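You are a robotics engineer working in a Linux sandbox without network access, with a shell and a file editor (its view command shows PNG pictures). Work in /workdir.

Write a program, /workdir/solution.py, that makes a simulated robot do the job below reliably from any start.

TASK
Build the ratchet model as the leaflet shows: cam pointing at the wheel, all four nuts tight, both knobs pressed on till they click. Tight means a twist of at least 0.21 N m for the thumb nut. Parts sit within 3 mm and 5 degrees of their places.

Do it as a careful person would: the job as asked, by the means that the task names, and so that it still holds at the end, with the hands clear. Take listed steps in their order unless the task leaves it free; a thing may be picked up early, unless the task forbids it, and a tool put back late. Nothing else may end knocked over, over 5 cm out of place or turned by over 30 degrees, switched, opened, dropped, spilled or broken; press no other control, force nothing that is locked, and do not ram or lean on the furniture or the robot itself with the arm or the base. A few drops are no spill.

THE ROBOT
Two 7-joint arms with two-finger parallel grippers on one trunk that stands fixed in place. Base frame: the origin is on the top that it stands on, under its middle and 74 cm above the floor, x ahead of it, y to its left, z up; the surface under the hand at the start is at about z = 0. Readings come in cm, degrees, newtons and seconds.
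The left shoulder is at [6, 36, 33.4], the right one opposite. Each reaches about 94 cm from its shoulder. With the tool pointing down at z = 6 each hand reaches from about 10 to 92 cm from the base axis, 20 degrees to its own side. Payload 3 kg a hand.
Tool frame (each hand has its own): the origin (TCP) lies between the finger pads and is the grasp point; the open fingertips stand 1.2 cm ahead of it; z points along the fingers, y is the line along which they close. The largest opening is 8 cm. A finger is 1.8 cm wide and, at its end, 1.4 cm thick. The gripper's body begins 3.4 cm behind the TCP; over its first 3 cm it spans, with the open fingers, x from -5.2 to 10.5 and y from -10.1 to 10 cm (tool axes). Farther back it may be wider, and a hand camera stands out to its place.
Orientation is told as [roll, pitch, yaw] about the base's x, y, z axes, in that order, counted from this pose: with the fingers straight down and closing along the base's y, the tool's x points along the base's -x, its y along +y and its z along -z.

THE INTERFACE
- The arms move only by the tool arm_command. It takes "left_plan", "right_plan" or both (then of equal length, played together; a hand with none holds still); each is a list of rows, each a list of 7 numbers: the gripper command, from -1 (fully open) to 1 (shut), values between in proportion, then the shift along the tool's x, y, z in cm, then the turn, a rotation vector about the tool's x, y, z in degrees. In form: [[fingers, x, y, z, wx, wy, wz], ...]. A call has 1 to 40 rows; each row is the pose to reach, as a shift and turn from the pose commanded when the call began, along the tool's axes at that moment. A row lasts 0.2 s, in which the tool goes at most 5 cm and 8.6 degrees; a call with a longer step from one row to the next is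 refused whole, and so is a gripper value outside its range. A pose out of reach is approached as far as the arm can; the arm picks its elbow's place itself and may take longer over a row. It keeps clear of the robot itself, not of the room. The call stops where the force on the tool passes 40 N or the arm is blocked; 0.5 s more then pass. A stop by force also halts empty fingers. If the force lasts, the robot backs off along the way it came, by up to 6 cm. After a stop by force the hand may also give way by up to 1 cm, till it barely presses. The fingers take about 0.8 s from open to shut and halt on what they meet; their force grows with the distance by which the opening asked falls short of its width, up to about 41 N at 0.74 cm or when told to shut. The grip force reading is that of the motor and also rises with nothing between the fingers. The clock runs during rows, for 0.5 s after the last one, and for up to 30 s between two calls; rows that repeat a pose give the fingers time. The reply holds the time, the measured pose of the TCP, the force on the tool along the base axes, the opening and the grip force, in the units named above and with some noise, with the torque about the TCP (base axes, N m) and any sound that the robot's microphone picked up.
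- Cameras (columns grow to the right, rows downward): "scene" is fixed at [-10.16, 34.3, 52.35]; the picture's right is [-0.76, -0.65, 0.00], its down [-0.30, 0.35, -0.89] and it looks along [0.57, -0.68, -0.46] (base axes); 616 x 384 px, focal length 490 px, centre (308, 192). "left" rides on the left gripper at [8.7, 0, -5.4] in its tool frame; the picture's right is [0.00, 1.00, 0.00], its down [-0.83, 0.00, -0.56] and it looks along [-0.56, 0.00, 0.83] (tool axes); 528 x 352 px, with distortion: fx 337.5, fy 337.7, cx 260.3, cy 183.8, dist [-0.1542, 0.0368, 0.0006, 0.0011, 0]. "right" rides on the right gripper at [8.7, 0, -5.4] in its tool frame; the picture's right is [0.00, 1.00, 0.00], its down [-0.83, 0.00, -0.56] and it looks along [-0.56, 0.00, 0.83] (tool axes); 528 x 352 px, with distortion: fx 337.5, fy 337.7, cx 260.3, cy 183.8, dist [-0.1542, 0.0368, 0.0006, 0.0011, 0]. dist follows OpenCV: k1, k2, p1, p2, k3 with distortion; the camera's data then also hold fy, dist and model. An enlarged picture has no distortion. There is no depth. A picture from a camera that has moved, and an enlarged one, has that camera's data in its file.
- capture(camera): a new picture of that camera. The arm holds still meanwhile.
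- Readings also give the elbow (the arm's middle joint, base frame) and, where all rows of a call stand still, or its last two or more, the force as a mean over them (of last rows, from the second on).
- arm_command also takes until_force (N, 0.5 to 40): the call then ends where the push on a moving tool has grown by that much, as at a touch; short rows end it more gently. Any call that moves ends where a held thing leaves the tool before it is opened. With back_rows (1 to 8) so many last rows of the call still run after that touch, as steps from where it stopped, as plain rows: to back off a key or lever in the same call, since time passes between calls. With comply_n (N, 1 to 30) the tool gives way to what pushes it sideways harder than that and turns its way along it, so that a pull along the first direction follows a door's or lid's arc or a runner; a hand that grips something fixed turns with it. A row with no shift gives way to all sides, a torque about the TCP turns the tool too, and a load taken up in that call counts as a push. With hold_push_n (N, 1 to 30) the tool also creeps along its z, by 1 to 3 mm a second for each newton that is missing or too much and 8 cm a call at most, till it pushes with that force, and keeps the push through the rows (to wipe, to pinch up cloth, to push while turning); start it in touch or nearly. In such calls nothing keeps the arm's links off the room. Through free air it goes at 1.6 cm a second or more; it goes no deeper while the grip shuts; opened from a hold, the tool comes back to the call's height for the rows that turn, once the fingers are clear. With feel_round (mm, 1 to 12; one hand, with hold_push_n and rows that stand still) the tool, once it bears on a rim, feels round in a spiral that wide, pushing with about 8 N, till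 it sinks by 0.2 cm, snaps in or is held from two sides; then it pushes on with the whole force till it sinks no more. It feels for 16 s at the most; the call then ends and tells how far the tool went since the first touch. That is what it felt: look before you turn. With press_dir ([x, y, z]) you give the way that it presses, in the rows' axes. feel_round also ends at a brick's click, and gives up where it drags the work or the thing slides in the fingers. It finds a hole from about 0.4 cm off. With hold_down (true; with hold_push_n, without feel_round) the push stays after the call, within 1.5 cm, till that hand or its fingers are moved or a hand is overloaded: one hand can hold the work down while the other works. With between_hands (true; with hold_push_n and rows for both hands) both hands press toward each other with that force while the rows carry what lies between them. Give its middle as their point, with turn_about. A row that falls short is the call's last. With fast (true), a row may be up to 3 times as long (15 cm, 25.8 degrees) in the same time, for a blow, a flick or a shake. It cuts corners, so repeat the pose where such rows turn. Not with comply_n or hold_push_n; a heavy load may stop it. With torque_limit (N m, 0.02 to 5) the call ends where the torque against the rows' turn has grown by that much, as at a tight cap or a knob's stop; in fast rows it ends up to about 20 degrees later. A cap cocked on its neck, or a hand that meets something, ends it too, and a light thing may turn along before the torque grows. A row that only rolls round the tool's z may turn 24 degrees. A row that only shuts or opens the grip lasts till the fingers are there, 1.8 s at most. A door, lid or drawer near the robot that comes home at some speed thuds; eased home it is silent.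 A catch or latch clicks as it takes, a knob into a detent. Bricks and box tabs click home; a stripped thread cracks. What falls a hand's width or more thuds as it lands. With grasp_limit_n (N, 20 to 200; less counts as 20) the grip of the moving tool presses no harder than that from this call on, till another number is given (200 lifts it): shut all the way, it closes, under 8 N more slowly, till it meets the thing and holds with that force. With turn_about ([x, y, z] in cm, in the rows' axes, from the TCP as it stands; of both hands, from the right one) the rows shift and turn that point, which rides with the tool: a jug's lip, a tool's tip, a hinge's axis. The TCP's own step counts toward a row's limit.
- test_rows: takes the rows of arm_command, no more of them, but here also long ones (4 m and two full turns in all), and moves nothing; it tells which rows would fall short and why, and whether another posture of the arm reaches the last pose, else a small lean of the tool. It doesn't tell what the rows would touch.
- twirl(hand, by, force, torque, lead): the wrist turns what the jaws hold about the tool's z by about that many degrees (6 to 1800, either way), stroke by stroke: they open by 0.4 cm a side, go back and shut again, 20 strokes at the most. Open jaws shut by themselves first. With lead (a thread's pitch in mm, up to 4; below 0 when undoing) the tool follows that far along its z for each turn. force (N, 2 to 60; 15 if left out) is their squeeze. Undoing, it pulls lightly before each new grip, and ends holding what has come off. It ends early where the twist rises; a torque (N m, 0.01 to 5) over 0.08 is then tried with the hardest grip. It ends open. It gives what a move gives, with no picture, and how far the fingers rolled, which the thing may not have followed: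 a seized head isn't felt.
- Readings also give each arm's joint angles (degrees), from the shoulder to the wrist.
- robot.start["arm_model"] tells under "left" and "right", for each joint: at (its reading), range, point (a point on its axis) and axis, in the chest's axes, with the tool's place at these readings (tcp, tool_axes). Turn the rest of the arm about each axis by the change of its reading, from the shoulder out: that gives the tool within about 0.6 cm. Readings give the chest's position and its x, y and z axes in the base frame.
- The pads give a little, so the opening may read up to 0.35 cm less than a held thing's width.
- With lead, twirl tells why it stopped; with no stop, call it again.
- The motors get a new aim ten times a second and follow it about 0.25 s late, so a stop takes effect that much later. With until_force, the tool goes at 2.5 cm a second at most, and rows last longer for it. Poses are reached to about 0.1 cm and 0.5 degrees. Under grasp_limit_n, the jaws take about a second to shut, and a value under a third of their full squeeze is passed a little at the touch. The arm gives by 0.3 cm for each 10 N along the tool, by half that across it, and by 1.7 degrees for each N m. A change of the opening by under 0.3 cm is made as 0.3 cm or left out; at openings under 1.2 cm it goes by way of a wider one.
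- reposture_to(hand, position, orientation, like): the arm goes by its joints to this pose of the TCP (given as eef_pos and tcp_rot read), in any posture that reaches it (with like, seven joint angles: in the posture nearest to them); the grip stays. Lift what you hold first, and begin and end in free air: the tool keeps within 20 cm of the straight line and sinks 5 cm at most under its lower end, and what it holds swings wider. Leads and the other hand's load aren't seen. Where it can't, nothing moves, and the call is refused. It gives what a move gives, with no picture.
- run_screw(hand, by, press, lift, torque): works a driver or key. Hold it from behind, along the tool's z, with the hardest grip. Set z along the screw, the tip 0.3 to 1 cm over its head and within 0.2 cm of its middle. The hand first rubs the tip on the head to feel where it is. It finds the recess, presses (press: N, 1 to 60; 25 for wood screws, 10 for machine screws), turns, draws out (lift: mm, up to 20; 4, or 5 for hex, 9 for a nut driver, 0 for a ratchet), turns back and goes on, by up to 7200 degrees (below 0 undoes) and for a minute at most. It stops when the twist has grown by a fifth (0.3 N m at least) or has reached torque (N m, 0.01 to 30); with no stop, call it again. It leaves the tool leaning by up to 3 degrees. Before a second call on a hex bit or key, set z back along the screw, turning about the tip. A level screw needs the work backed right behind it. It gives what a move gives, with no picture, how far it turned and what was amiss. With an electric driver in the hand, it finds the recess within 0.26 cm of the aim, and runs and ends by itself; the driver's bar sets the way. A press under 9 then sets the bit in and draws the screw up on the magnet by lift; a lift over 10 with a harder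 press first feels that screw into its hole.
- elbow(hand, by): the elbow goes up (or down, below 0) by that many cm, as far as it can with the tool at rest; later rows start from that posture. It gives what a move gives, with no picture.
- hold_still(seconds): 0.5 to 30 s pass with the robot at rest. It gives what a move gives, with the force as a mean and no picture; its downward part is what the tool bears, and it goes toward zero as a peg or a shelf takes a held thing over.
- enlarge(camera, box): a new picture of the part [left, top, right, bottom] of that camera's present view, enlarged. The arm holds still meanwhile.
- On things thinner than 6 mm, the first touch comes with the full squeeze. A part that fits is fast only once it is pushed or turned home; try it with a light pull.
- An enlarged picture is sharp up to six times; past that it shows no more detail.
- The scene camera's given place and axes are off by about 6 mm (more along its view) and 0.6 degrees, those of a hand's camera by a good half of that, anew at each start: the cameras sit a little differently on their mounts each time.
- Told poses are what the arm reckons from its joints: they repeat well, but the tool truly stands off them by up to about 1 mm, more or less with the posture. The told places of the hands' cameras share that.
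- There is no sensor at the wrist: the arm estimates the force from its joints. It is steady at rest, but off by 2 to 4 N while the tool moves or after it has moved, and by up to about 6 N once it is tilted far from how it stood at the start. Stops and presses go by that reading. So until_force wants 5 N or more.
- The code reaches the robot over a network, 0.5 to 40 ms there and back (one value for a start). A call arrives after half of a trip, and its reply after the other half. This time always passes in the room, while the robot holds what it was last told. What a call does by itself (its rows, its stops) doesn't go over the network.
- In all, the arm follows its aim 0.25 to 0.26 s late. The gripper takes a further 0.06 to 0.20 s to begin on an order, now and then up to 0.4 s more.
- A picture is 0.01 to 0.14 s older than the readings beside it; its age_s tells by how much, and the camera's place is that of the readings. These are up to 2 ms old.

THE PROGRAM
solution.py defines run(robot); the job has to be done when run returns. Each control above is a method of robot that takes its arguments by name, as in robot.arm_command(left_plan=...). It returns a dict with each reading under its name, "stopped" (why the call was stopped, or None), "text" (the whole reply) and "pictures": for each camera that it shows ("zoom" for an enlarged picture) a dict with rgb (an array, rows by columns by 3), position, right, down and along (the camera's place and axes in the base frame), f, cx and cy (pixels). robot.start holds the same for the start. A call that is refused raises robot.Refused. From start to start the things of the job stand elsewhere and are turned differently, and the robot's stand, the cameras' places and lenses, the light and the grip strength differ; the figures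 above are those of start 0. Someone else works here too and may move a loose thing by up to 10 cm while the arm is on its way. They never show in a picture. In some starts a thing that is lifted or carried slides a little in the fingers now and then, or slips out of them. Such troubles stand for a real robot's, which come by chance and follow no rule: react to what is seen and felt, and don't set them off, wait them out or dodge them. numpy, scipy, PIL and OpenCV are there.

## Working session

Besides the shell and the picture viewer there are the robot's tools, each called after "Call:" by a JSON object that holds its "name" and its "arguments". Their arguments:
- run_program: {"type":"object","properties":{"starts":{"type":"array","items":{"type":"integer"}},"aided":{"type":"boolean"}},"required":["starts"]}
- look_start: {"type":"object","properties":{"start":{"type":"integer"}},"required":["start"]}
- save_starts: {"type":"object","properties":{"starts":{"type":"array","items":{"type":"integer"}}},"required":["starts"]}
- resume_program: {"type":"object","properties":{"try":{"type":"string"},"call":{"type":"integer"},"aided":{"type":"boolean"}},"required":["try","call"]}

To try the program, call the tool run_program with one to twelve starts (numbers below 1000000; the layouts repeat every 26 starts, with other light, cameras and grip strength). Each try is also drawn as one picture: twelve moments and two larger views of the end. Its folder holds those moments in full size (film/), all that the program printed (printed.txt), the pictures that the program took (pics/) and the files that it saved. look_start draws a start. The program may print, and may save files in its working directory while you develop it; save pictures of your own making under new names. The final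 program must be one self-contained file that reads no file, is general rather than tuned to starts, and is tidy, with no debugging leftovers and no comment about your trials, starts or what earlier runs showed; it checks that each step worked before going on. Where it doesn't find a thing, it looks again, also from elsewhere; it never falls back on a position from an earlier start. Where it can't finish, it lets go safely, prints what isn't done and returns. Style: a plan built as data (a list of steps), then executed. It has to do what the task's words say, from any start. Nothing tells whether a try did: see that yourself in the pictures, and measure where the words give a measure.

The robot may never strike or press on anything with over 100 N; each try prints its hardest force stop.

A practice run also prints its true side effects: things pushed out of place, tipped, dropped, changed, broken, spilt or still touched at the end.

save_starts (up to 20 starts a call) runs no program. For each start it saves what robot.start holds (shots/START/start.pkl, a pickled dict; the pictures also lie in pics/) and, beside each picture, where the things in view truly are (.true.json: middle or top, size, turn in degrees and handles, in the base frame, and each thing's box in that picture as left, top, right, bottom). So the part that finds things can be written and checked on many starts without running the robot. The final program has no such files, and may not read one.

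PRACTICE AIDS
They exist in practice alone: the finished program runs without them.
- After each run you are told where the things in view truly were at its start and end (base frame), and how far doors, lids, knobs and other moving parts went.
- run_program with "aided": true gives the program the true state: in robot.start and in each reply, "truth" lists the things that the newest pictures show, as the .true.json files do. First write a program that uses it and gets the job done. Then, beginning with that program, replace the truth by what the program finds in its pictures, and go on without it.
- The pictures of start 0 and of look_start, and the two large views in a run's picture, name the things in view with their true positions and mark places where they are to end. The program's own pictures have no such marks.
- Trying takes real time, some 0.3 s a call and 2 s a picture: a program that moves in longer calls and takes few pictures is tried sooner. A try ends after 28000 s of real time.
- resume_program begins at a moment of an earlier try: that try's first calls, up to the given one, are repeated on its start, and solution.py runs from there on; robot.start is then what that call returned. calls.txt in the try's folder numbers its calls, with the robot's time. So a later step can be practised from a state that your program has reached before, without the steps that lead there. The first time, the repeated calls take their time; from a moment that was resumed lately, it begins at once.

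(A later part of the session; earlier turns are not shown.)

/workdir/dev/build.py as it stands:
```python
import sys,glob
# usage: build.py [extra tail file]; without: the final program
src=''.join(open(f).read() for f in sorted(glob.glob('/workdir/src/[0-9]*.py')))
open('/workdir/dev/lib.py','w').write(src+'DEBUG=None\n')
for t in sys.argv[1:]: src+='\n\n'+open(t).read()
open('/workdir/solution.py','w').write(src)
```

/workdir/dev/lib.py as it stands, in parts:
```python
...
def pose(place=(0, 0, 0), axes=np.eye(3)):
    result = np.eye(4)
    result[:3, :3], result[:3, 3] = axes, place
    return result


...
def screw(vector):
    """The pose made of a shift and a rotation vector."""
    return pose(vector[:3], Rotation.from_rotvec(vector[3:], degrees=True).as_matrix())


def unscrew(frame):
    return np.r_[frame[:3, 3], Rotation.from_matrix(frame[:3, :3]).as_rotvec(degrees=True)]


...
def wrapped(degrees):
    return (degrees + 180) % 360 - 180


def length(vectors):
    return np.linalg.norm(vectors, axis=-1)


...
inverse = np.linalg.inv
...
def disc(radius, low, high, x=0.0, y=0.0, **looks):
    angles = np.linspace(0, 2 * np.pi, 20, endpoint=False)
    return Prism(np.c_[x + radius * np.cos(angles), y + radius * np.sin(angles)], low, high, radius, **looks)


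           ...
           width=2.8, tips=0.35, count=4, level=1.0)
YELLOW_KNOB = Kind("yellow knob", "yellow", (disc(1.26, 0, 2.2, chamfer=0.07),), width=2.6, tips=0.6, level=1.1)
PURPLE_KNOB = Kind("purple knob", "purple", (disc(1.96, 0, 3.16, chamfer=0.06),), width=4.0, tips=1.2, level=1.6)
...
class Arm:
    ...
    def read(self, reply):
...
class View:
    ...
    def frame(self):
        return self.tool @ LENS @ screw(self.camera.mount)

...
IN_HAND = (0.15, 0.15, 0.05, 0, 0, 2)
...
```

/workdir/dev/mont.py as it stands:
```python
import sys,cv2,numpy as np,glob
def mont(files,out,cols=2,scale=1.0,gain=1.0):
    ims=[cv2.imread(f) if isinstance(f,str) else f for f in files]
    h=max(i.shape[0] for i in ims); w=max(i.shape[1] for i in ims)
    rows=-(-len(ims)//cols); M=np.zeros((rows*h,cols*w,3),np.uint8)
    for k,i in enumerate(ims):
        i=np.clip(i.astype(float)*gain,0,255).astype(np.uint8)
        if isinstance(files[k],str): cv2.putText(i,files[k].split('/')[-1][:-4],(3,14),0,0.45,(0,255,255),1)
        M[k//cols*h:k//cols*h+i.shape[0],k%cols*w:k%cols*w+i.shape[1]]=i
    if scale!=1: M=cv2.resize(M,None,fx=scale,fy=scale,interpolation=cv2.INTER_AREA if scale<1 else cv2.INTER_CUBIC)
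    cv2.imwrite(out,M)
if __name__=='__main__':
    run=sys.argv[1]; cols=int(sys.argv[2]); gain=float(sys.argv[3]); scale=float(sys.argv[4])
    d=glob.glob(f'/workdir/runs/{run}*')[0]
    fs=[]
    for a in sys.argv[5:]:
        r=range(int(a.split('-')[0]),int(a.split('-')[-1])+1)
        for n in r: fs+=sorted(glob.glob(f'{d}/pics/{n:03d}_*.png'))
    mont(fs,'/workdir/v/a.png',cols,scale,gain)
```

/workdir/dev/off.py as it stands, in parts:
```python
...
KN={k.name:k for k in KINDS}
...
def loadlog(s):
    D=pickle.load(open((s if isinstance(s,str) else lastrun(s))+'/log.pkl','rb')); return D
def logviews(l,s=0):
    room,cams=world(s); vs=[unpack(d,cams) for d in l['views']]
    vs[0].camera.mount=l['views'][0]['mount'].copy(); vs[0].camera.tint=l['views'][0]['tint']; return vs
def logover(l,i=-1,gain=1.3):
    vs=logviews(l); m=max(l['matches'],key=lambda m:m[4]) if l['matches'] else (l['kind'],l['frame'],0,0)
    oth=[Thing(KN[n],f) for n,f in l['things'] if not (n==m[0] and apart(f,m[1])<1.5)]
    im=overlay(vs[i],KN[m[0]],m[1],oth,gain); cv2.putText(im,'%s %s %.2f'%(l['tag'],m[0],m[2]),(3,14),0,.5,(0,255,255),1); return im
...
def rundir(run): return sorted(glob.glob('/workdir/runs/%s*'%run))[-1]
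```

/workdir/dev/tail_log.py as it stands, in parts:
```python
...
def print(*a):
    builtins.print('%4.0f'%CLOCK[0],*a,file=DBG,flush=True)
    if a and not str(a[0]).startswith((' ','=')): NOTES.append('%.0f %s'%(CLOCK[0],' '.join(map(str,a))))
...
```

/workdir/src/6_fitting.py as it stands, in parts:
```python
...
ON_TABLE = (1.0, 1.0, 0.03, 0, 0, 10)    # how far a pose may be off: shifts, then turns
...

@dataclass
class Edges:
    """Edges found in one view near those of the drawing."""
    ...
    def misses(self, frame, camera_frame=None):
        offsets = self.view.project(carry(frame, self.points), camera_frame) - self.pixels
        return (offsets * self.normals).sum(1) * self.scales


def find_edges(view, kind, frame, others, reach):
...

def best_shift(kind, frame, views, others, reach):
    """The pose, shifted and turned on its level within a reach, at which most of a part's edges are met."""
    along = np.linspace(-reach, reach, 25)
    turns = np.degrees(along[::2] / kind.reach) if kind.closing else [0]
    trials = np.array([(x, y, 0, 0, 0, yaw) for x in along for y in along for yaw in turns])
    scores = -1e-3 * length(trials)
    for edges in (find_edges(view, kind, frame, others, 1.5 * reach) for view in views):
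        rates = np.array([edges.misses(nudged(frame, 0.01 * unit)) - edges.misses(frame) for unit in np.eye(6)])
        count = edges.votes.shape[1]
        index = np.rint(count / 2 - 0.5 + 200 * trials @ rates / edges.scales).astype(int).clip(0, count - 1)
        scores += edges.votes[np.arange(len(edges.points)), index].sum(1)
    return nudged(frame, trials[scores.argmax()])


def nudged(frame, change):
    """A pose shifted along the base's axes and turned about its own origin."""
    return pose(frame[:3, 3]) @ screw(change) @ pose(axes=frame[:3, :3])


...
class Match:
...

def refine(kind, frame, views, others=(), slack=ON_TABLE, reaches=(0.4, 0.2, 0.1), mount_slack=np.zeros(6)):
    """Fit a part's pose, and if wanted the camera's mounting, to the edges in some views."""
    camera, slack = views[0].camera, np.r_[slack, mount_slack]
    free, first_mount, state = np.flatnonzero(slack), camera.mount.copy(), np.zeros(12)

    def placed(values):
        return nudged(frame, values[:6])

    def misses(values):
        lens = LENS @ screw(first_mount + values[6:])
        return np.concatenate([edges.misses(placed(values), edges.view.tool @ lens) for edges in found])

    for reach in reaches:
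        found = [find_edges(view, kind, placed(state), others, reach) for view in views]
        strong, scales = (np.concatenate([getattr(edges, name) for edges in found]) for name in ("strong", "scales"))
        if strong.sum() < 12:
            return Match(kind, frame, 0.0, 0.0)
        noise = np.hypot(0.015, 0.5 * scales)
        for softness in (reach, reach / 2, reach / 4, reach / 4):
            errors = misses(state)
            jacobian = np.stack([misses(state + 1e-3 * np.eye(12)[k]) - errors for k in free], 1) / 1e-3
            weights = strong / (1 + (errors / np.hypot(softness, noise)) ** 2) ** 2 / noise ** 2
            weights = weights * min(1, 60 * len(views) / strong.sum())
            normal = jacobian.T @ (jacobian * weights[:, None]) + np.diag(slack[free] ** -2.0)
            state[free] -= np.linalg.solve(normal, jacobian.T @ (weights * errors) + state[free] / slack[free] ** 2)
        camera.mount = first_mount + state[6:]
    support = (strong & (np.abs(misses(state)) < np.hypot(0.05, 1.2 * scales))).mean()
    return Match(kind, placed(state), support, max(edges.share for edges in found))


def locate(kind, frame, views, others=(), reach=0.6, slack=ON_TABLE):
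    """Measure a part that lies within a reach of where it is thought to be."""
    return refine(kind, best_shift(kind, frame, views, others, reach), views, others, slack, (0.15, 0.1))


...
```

View /workdir/v/a.png

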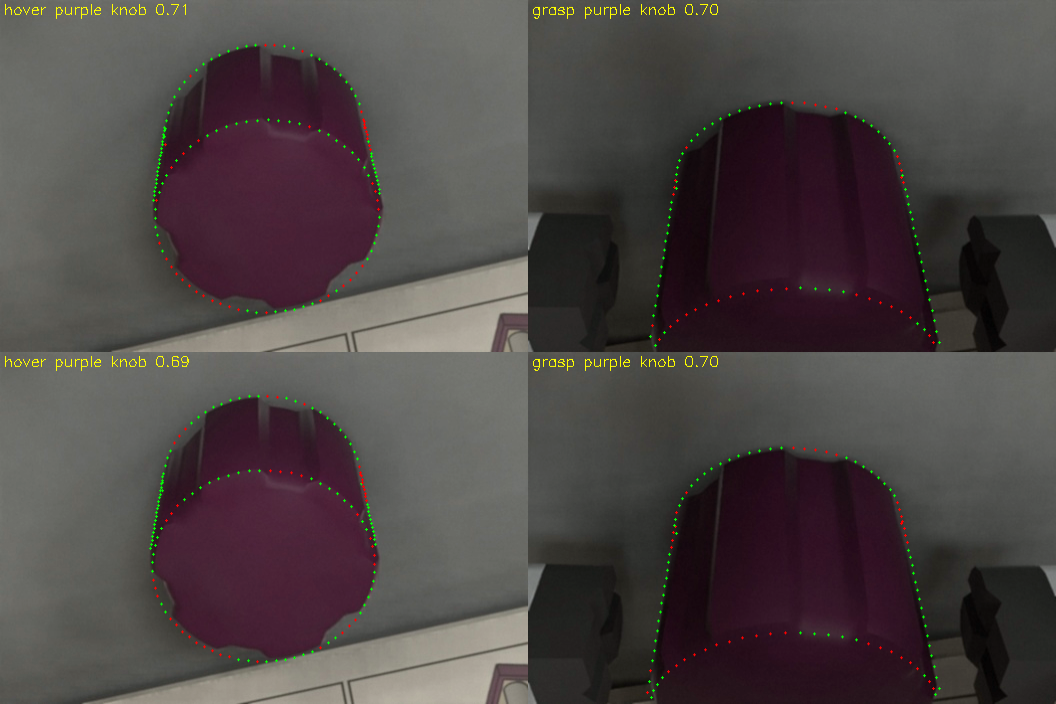

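```bash
cd /workdir/dev && export OMP_NUM_THREADS=1 OPENBLAS_NUM_THREADS=1 && cat > t.py <<'E'
from off import *
for run in ('050_start7','050_start4'):
    D=loadlog(rundir(run)); last=None
    for i,l in enumerate(D['log']):
        T={t['name']:t for t in l['truth']}
        def g(w): return next((t for n,t in T.items() if w in n),None)
        b=g('base'); 
        if not b: continue
        s=' '.join('%s %s'%(w,wrapped(g(w)['yaw']-b['yaw'])) for w in ('cam','green','red m','wheel') if g(w) and g(w)['centre'][2]>2 and length(np.subtract(g(w)['centre'],b['centre'])[:2])<8)
        if s!=last and l['tag'] in('base','placed'): print(i,l['tag'],l['kind'],'%.0f'%l['clock'],s); last=s
    print([t for t in D['log'][-1]['truth'] if 'nut' in t['name']][:1])
E
python3 t.py | awk 'length<200' | cut -c1-150 | tail -75; grep -n "base is not" -B6 ../runs/050_start4/dbg.txt | cut -c1-160 | head -40
```

```text
45 base base 100 
53 base base 133 wheel 33.0
61 base base 170 green -1.0 wheel 33.0
64 base base 182 green 0.0 wheel 33.0
69 base base 208 green 0.0 red m 1.0 wheel 33.0
71 base base 212 green 0.0 red m 0.0 wheel 33.0
77 base base 246 cam 0.0 green 0.0 red m 0.0 wheel 33.0
136 base base 502 cam 0.0 green 0.0 red m 0.0 wheel 32.0
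144 base base 532 cam 1.0 green 1.0 red m 1.0 wheel 33.0
147 base base 645 cam 1.0 green 0.0 red m 0.0 wheel 33.0
158 base base 823 cam 1.0 green 1.0 red m 1.0 wheel 34.0
166 base base 861 cam 0.0 green 0.0 red m 0.0 wheel 33.0
169 base base 999 cam 1.0 green 0.0 red m 0.0 wheel 33.0
180 base base 1191 cam 2.0 green 1.0 red m 1.0 wheel 34.0
188 base base 1221 cam 4.0 green 1.0 red m 1.0 wheel 34.0
[{'name': 'thumb nut', 'centre': [24.8, -0.8, 6.6], 'size': [2.8, 2.8, 1.5], 'yaw': 142.0, 'tilt': 0, 'foot_top_z': [5.9, 7.4]}]
46 base base 89 
54 base base 122 wheel -109.0
62 base base 162 green -1.0 wheel -109.0
70 base base 192 green -1.0 red m 0.0 wheel -109.0
72 base base 195 green -1.0 red m 1.0 wheel -109.0
78 base base 234 cam 1.0 green -1.0 red m 1.0 wheel -109.0
80 base base 237 cam 2.0 green -1.0 red m 1.0 wheel -109.0
97 base base 318 cam 2.0 green -1.0 red m 0.0 wheel -109.0
143 base base 594 cam 2.0 green -1.0 red m 0.0 wheel -110.0
150 base base 636 cam 2.0 green 0.0 red m 0.0 wheel -109.0
152 base base 655 cam 2.0 green -1.0 red m 0.0 wheel -109.0
156 base base 689 cam 1.0 green -1.0 red m 0.0 wheel -110.0
169 base base 907 cam 1.0 green 0.0 red m 1.0 wheel -110.0
191 base base 1340 cam 2.0 green 0.0 red m 1.0 wheel -109.0
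199 base base 1375 cam 1.0 green -1.0 red m 0.0 wheel -110.0
202 base base 1492 cam 1.0 green 0.0 red m 1.0 wheel -110.0
[{'name': 'thumb nut', 'centre': [39.6, -61.5, 6.6], 'size': [2.8, 2.8, 1.5], 'yaw': -112.0, 'tilt': 0, 'foot_top_z': [5.9, 7.4]}]
216- 630    base turned 1.0 more than thought
217- 636    150 base base [ 32.71 -52.25  -0.03 -88.85] d [ 0.01 -0.04 -0.   -0.01] 1.00/0.34 T [32.8, -52.2, 3.7] -89.0 t0
218- 642    STOP stopped in row 7 (right hand): the force on the tool passed its limit at 40 N (the readings are from after the
219- 648    151 findbase base [ 32.76 -52.35  -0.05 -89.07] d [ 0.01  0.03 -0.05 -0.21] 0.93/0.33 T [32.8, -52.3, 3.7] -89.0 t0
220- 648    base turned -0.0 more than thought
221- 655    152 base base [ 32.81 -52.32  -0.09 -89.01] d [ 0.05  0.03 -0.04  0.06] 1.00/0.38 T [32.8, -52.3, 3.7] -89.0 t0
222: 658 make room for the nuts: the base is not where it was
223- 664    153 findbase base [ 32.77 -52.35  -0.05 -89.03] d [-0.04 -0.03  0.04 -0.02] 0.93/0.33 T [32.8, -52.3, 3.7] -89.0 t0
224- 670    154 base base [ 32.83 -52.36  -0.11 -89.05] d [ 0.06 -0.01 -0.06 -0.02] 0.99/0.45 T [32.8, -52.3, 3.7] -89.0 t0
225- 677    STOP stopped in row 10 (right hand): the force on the tool passed its limit at 40 N (the readings are from after th
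226- 683    155 findbase base [ 33.14 -52.76  -0.04 -88.25] d [-0.02 -0.   -0.04  0.18] 0.93/0.33 T [33.2, -52.8, 3.7] -88.0 t0
227- 683    base turned 0.0 more than thought
228- 689    156 base base [ 33.17 -52.69  -0.11 -88.31] d [ 0.02  0.07 -0.06 -0.06] 1.00/0.62 T [33.2, -52.8, 3.7] -88.0 t0
229: 692 make room for the nuts: the base is not where it was
```

```bash
cd /workdir && python3 - <<'E'
import re
def sub(f,a,b,n=1):
    s=open(f).read(); assert s.count(a)>=1,(f,a); assert n==0 or s.count(a)==n,(f,a,s.count(a)); open(f,'w').write(s.replace(a,b))
f='src/6_fitting.py'
s=open(f).read()
a=s.index('def best_shift'); b=s.index('@dataclass\nclass Match')
s=s[:a]+'''def nudged(frame, change, pivot):
    """A pose shifted and turned along the axes of another."""
    return pivot @ screw(change) @ inverse(pivot) @ frame


def best_shift(kind, frame, views, others, reach, tool=None):
    """The pose within a reach at which most of a part's edges are met: on its level, or between a tool's fingers."""
    along = np.linspace(-reach, reach, 25)
    if tool is None:
        pivot, turns = pose(frame[:3, 3]), np.degrees(along[::2] / kind.reach) if kind.closing else [0]
        trials = np.array([(x, y, 0, 0, 0, yaw) for x in along for y in along for yaw in turns])
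    else:
        pivot, turns = tool, np.linspace(-1, 1, 13) * min(15, 60 / kind.extent)
        trials = np.array([(x, 0, z, 0, pitch, 0) for x in along for z in along for pitch in turns])
    scores = -1e-3 * length(trials)
    for edges in (find_edges(view, kind, frame, others, 1.5 * reach) for view in views):
        rates = np.array([edges.misses(nudged(frame, 0.01 * unit, pivot)) - edges.misses(frame) for unit in np.eye(6)])
        count = edges.votes.shape[1]
        index = np.rint(count / 2 - 0.5 + 200 * trials @ rates / edges.scales).astype(int).clip(0, count - 1)
        scores += edges.votes[np.arange(len(edges.points)), index].sum(1)
    return nudged(frame, trials[scores.argmax()], pivot)


'''+s[b:]
open(f,'w').write(s)
sub(f,'''def refine(kind, frame, views, others=(), slack=ON_TABLE, reaches=(0.4, 0.2, 0.1), mount_slack=np.zeros(6)):''','''def refine(kind, frame, views, others=(), slack=ON_TABLE, reaches=(0.4, 0.2, 0.1), tool=None, mount_slack=np.zeros(6)):''')
sub(f,'''        return nudged(frame, values[:6])''','''        return nudged(frame, values[:6], pose(frame[:3, 3]) if tool is None else tool)''')
sub(f,'''def locate(kind, frame, views, others=(), reach=0.6, slack=ON_TABLE):
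    """Measure a part that lies within a reach of where it is thought to be."""
    return refine(kind, best_shift(kind, frame, views, others, reach), views, others, slack, (0.15, 0.1))''','''def locate(kind, frame, views, others=(), reach=0.6, slack=ON_TABLE, tool=None):
    """Measure a part that lies within a reach of where it is thought to be."""
    start = best_shift(kind, frame, views, others, reach, tool)
    return refine(kind, start, views, others, slack, (max(reach / 4, 0.15), 0.15, 0.1), tool)''')
E
python3 dev/build.py; cd dev; export OMP_NUM_THREADS=1 OPENBLAS_NUM_THREADS=1; cat > t.py <<'E'
from off import *
SL=(0.3,0.08,0.3,0.5,4,1.5)
for run in ('050_start7','050_start4'):
    D=loadlog(rundir(run))
    for i,l in enumerate(D['log']):
        if l['tag']!='hold': continue
        vs=logviews(l); k=KN[l['kind']]; tool=vs[0].tool; t=time.time()
        a=locate(k,l['frame'],vs,reach=.3,slack=IN_HAND); b=locate(k,l['frame'],vs,reach=1.0,slack=SL,tool=tool)
        d=lambda m: unscrew(inverse(tool)@m.frame@inverse(l['frame'])@tool)
        print(i,k.name[:9].ljust(9),'%.2f %.2f'%(a.support,b.support),d(b)[:3].round(2),d(b)[3:].round(0),'*'*int(b.support>a.support+.1),end='\n' if i%2 else '   |  ')
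E
python3 t.py | cut -c1-200
```

```text
44 bush      0.77 0.76 [ 0.07 -0.03 -0.14] [0. 4. 0.]    |  46 bush      0.69 0.70 [ 0.07 -0.01 -0.13] [0. 4. 0.]    |  52 wheel     0.73 0.73 [ 0.09 -0.   -0.04] [-0. -1. -0.]    |  54 wheel     0.73
153 thumb nut 0.92 0.93 [ 0.08  0.01 -0.05] [-0.  1.  0.] 
162 thumb nut 0.98 0.98 [-0.01 -0.03 -0.01] [-0. -0. -0.]    |  164 thumb nut 0.98 0.96 [ 0. -0. -0.] [ 0. -0.  0.]    |  173 thumb nut 0.98 0.98 [ 0.06 -0.07 -0.04] [-0.  1. -0.] 
175 thumb nut 0.97 0.97 [ 0.01  0.   -0.01] [-0.  0. -0.] 
184 yellow kn 0.55 0.83 [ 0.56 -0.02 -0.55] [-0. -9. -0.] *   |  186 yellow kn 0.54 0.64 [-0.1  -0.03 -0.03] [-1.  6.  1.] *   |  198 purple kn 0.65 0.74 [-0.51 -0.07  0.44] [0. 1. 0.]    |  200 purpl
47 bush      0.89 0.88 [-0.02  0.    0.02] [ 0. -0. -0.] 
53 wheel     0.68 0.64 [0.02 0.03 0.01] [ 0. -0. -0.] 
55 wheel     0.69 0.70 [0.   0.01 0.01] [ 0. -0.  0.] 
61 green paw 0.94 0.94 [-0.02  0.01 -0.01] [ 1.  0. -0.] 
63 green paw 0.87 0.91 [ 0.06 -0.01 -0.03] [1. 0. 0.] 
69 red pawl  0.91 0.92 [-0.02 -0.04 -0.01] [-0.  1.  1.] 
71 red pawl  0.90 0.93 [ 0.12  0.02 -0.05] [ 0.  0. -1.] 
77 cam       0.91 0.91 [ 0.07  0.01 -0.05] [-0. -0.  0.] 
79 cam       0.86 0.86 [ 0.05  0.   -0.03] [ 0. -1. -0.] 
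85 spring bl 0.97 0.97 [-0.04  0.03  0.02] [ 0.  1. -1.] 
87 spring bl 0.99 0.96 [0.   0.01 0.03] [ 0. -1.  0.] 
93 spring bl 0.96 0.98 [-0.04  0.01  0.04] [-0.  0.  0.] 
95 spring bl 0.93 0.92 [-0.04  0.01  0.01] [ 0.  1. -0.] 
101 spacer    0.92 0.97 [ 0.46  0.05 -0.32] [ 0. -4.  1.] 
103 spacer    0.92 0.97 [ 0.34  0.01 -0.23] [ 0. -3.  0.] 
109 spacer    0.97 0.97 [ 0.34 -0.01 -0.23] [-0. -2. -0.] 
111 spacer    0.97 0.98 [ 0.27 -0.01 -0.2 ] [-0. -2. -0.] 
117 spacer    0.99 0.99 [-0.03  0.02  0.19] [-0.  1. -0.] 
119 spacer    0.97 0.97 [-0.14  0.    0.09] [-0.  1. -0.] 
126 spacer    0.86 0.95 [ 0.51  0.02 -0.3 ] [-0. -5. -0.]    |  128 spacer    0.92 0.83 [ 0.23  0.   -0.16] [ 0. -2.  0.]    |  134 cover     0.39 0.85 [0.3  0.02 0.41] [ 0.  0. -0.] *   |  136 cover 
175 thumb nut 0.93 0.96 [ 0.03 -0.   -0.02] [-0.  1. -0.] 
184 thumb nut 0.96 0.92 [ 0.01  0.07 -0.05] [-0.  1.  0.]    |  186 thumb nut 0.96 0.96 [ 0.04  0.   -0.02] [ 0.  0. -0.]    |  195 thumb nut 0.93 0.95 [ 0.01  0.02 -0.01] [-0.  2.  0.] 
197 thumb nut 0.97 0.97 [0. 0. 0.] [0. 0. 0.] 
206 yellow kn 0.69 0.79 [-0.   -0.02  0.06] [-0. -6. -0.]    |  208 yellow kn 0.64 0.73 [ 0.36 -0.02 -0.25] [-0. -9. -0.]    |  
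```

```bash
cd /workdir/dev && export OMP_NUM_THREADS=1 OPENBLAS_NUM_THREADS=1 && cat > t.py <<'E'
from off import *
D=loadlog(rundir('050_start7')); E=loadlog(rundir('050_start4'))
ims=[cv2.resize(logover(l),(528,352)) for l in (D['log'][182],D['log'][183],D['log'][184],E['log'][206],D['log'][198],E['log'][101])]
cv2.imwrite('/workdir/v/a.png',np.vstack([np.hstack(ims[:3]),np.hstack(ims[3:])]))
E
python3 t.py
```

```text
(no output)
```

View /workdir/v/a.png

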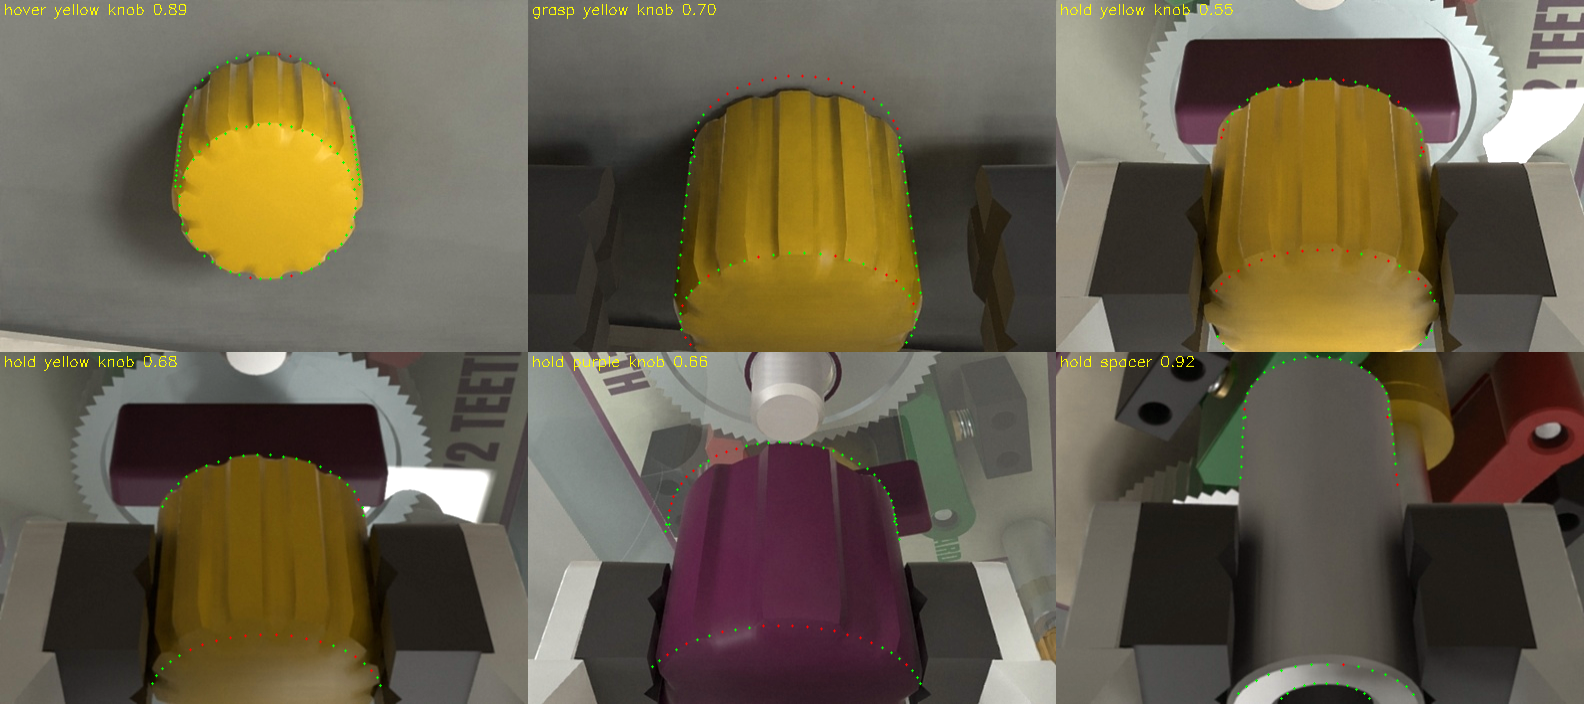

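```bash
cd /workdir && cat > dev/ed.py <<'E'
def sub(f,a,b,n=1):
    f='/workdir/'+f; s=open(f).read(); assert s.count(a)>=1,(f,a); assert n==0 or s.count(a)==n,(f,a,s.count(a)); open(f,'w').write(s.replace(a,b))
def between(f,a,b,new):
    f='/workdir/'+f; s=open(f).read(); assert s.count(a)==1,(f,a,s.count(a)); i=s.index(a); j=s.index(b,i) if b else len(s); open(f,'w').write(s[:i]+new+s[j:])
E
cd dev; export OMP_NUM_THREADS=1 OPENBLAS_NUM_THREADS=1; cat > t.py <<'E'
from off import *
import dataclasses as dc
L=loadlog(rundir('050_start7'))['log']+loadlog(rundir('050_start4'))['log']
def ev(name,prisms):
    k=dc.replace(KN[name],prisms=prisms); out={}
    for l in L:
        if l['kind']!=name or l['tag'] not in ('hover','grasp','hold','placed'): continue
        vs=logviews(l); m=locate(k,l['frame'],vs,reach=.4,slack=IN_HAND if l['tag']=='hold' else ON_TABLE)
        out.setdefault(l['tag'],[]).append(m.support)
    return ' '.join('%s %.2f/%.2f'%(t,np.mean(v),np.min(v)) for t,v in out.items())
for r,h,c,sh in [(1.26,2.2,.07,(0,0,0)),(1.26,2.2,.07,(1.2,.6,-1.8)),(1.29,2.2,.07,(1.2,.6,-1.8)),(1.29,2.2,.1,(1.2,.6,-1.8)),(1.29,2.16,.1,(1.2,.6,-1.8)),(1.29,2.16,.05,(1.2,.6,-1.8)),(1.31,2.16,.08,(1.2,.6,-1.8))]:
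    print(r,h,c,sh,ev('yellow knob',(disc(r,0,h,chamfer=c,shade=sh),)))
for r,h,c,sh in [(1.96,3.16,.06,(0,0,0)),(1.96,3.16,.06,(.8,-1.6,.8)),(1.99,3.16,.06,(.8,-1.6,.8)),(1.99,3.16,.1,(.8,-1.6,.8)),(1.97,3.12,.04,(.8,-1.6,.8)),(1.97,3.2,.1,(.8,-1.6,.8))]:
    print(r,h,c,sh,ev('purple knob',(disc(r,0,h,chamfer=c,shade=sh),)))
E
python3 t.py
```

```text
1.26 2.2 0.07 (0, 0, 0) hover 0.88/0.84 grasp 0.76/0.75 hold 0.59/0.51 placed 0.78/0.75
1.26 2.2 0.07 (1.2, 0.6, -1.8) hover 0.83/0.77 grasp 0.73/0.70 hold 0.61/0.50 placed 0.79/0.77
1.29 2.2 0.07 (1.2, 0.6, -1.8) hover 0.72/0.59 grasp 0.70/0.68 hold 0.68/0.65 placed 0.75/0.72
1.29 2.2 0.1 (1.2, 0.6, -1.8) hover 0.80/0.77 grasp 0.69/0.62 hold 0.63/0.58 placed 0.81/0.80
1.29 2.16 0.1 (1.2, 0.6, -1.8) hover 0.85/0.81 grasp 0.78/0.76 hold 0.63/0.57 placed 0.81/0.79
1.29 2.16 0.05 (1.2, 0.6, -1.8) hover 0.72/0.70 grasp 0.73/0.72 hold 0.70/0.60 placed 0.77/0.76
1.31 2.16 0.08 (1.2, 0.6, -1.8) hover 0.80/0.75 grasp 0.73/0.70 hold 0.71/0.60 placed 0.75/0.68
1.96 3.16 0.06 (0, 0, 0) hover 0.75/0.68 grasp 0.71/0.52 hold 0.64/0.62 placed 0.68/0.68
1.96 3.16 0.06 (0.8, -1.6, 0.8) hover 0.66/0.61 grasp 0.64/0.56 hold 0.54/0.48 placed 0.70/0.70
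1.99 3.16 0.06 (0.8, -1.6, 0.8) hover 0.60/0.46 grasp 0.60/0.50 hold 0.52/0.42 placed 0.63/0.63
1.99 3.16 0.1 (0.8, -1.6, 0.8) hover 0.64/0.56 grasp 0.62/0.52 hold 0.48/0.37 placed 0.70/0.70
1.97 3.12 0.04 (0.8, -1.6, 0.8) hover 0.65/0.62 grasp 0.63/0.52 hold 0.57/0.50 placed 0.72/0.72
1.97 3.2 0.1 (0.8, -1.6, 0.8) hover 0.63/0.54 grasp 0.61/0.51 hold 0.54/0.48 placed 0.67/0.67
```

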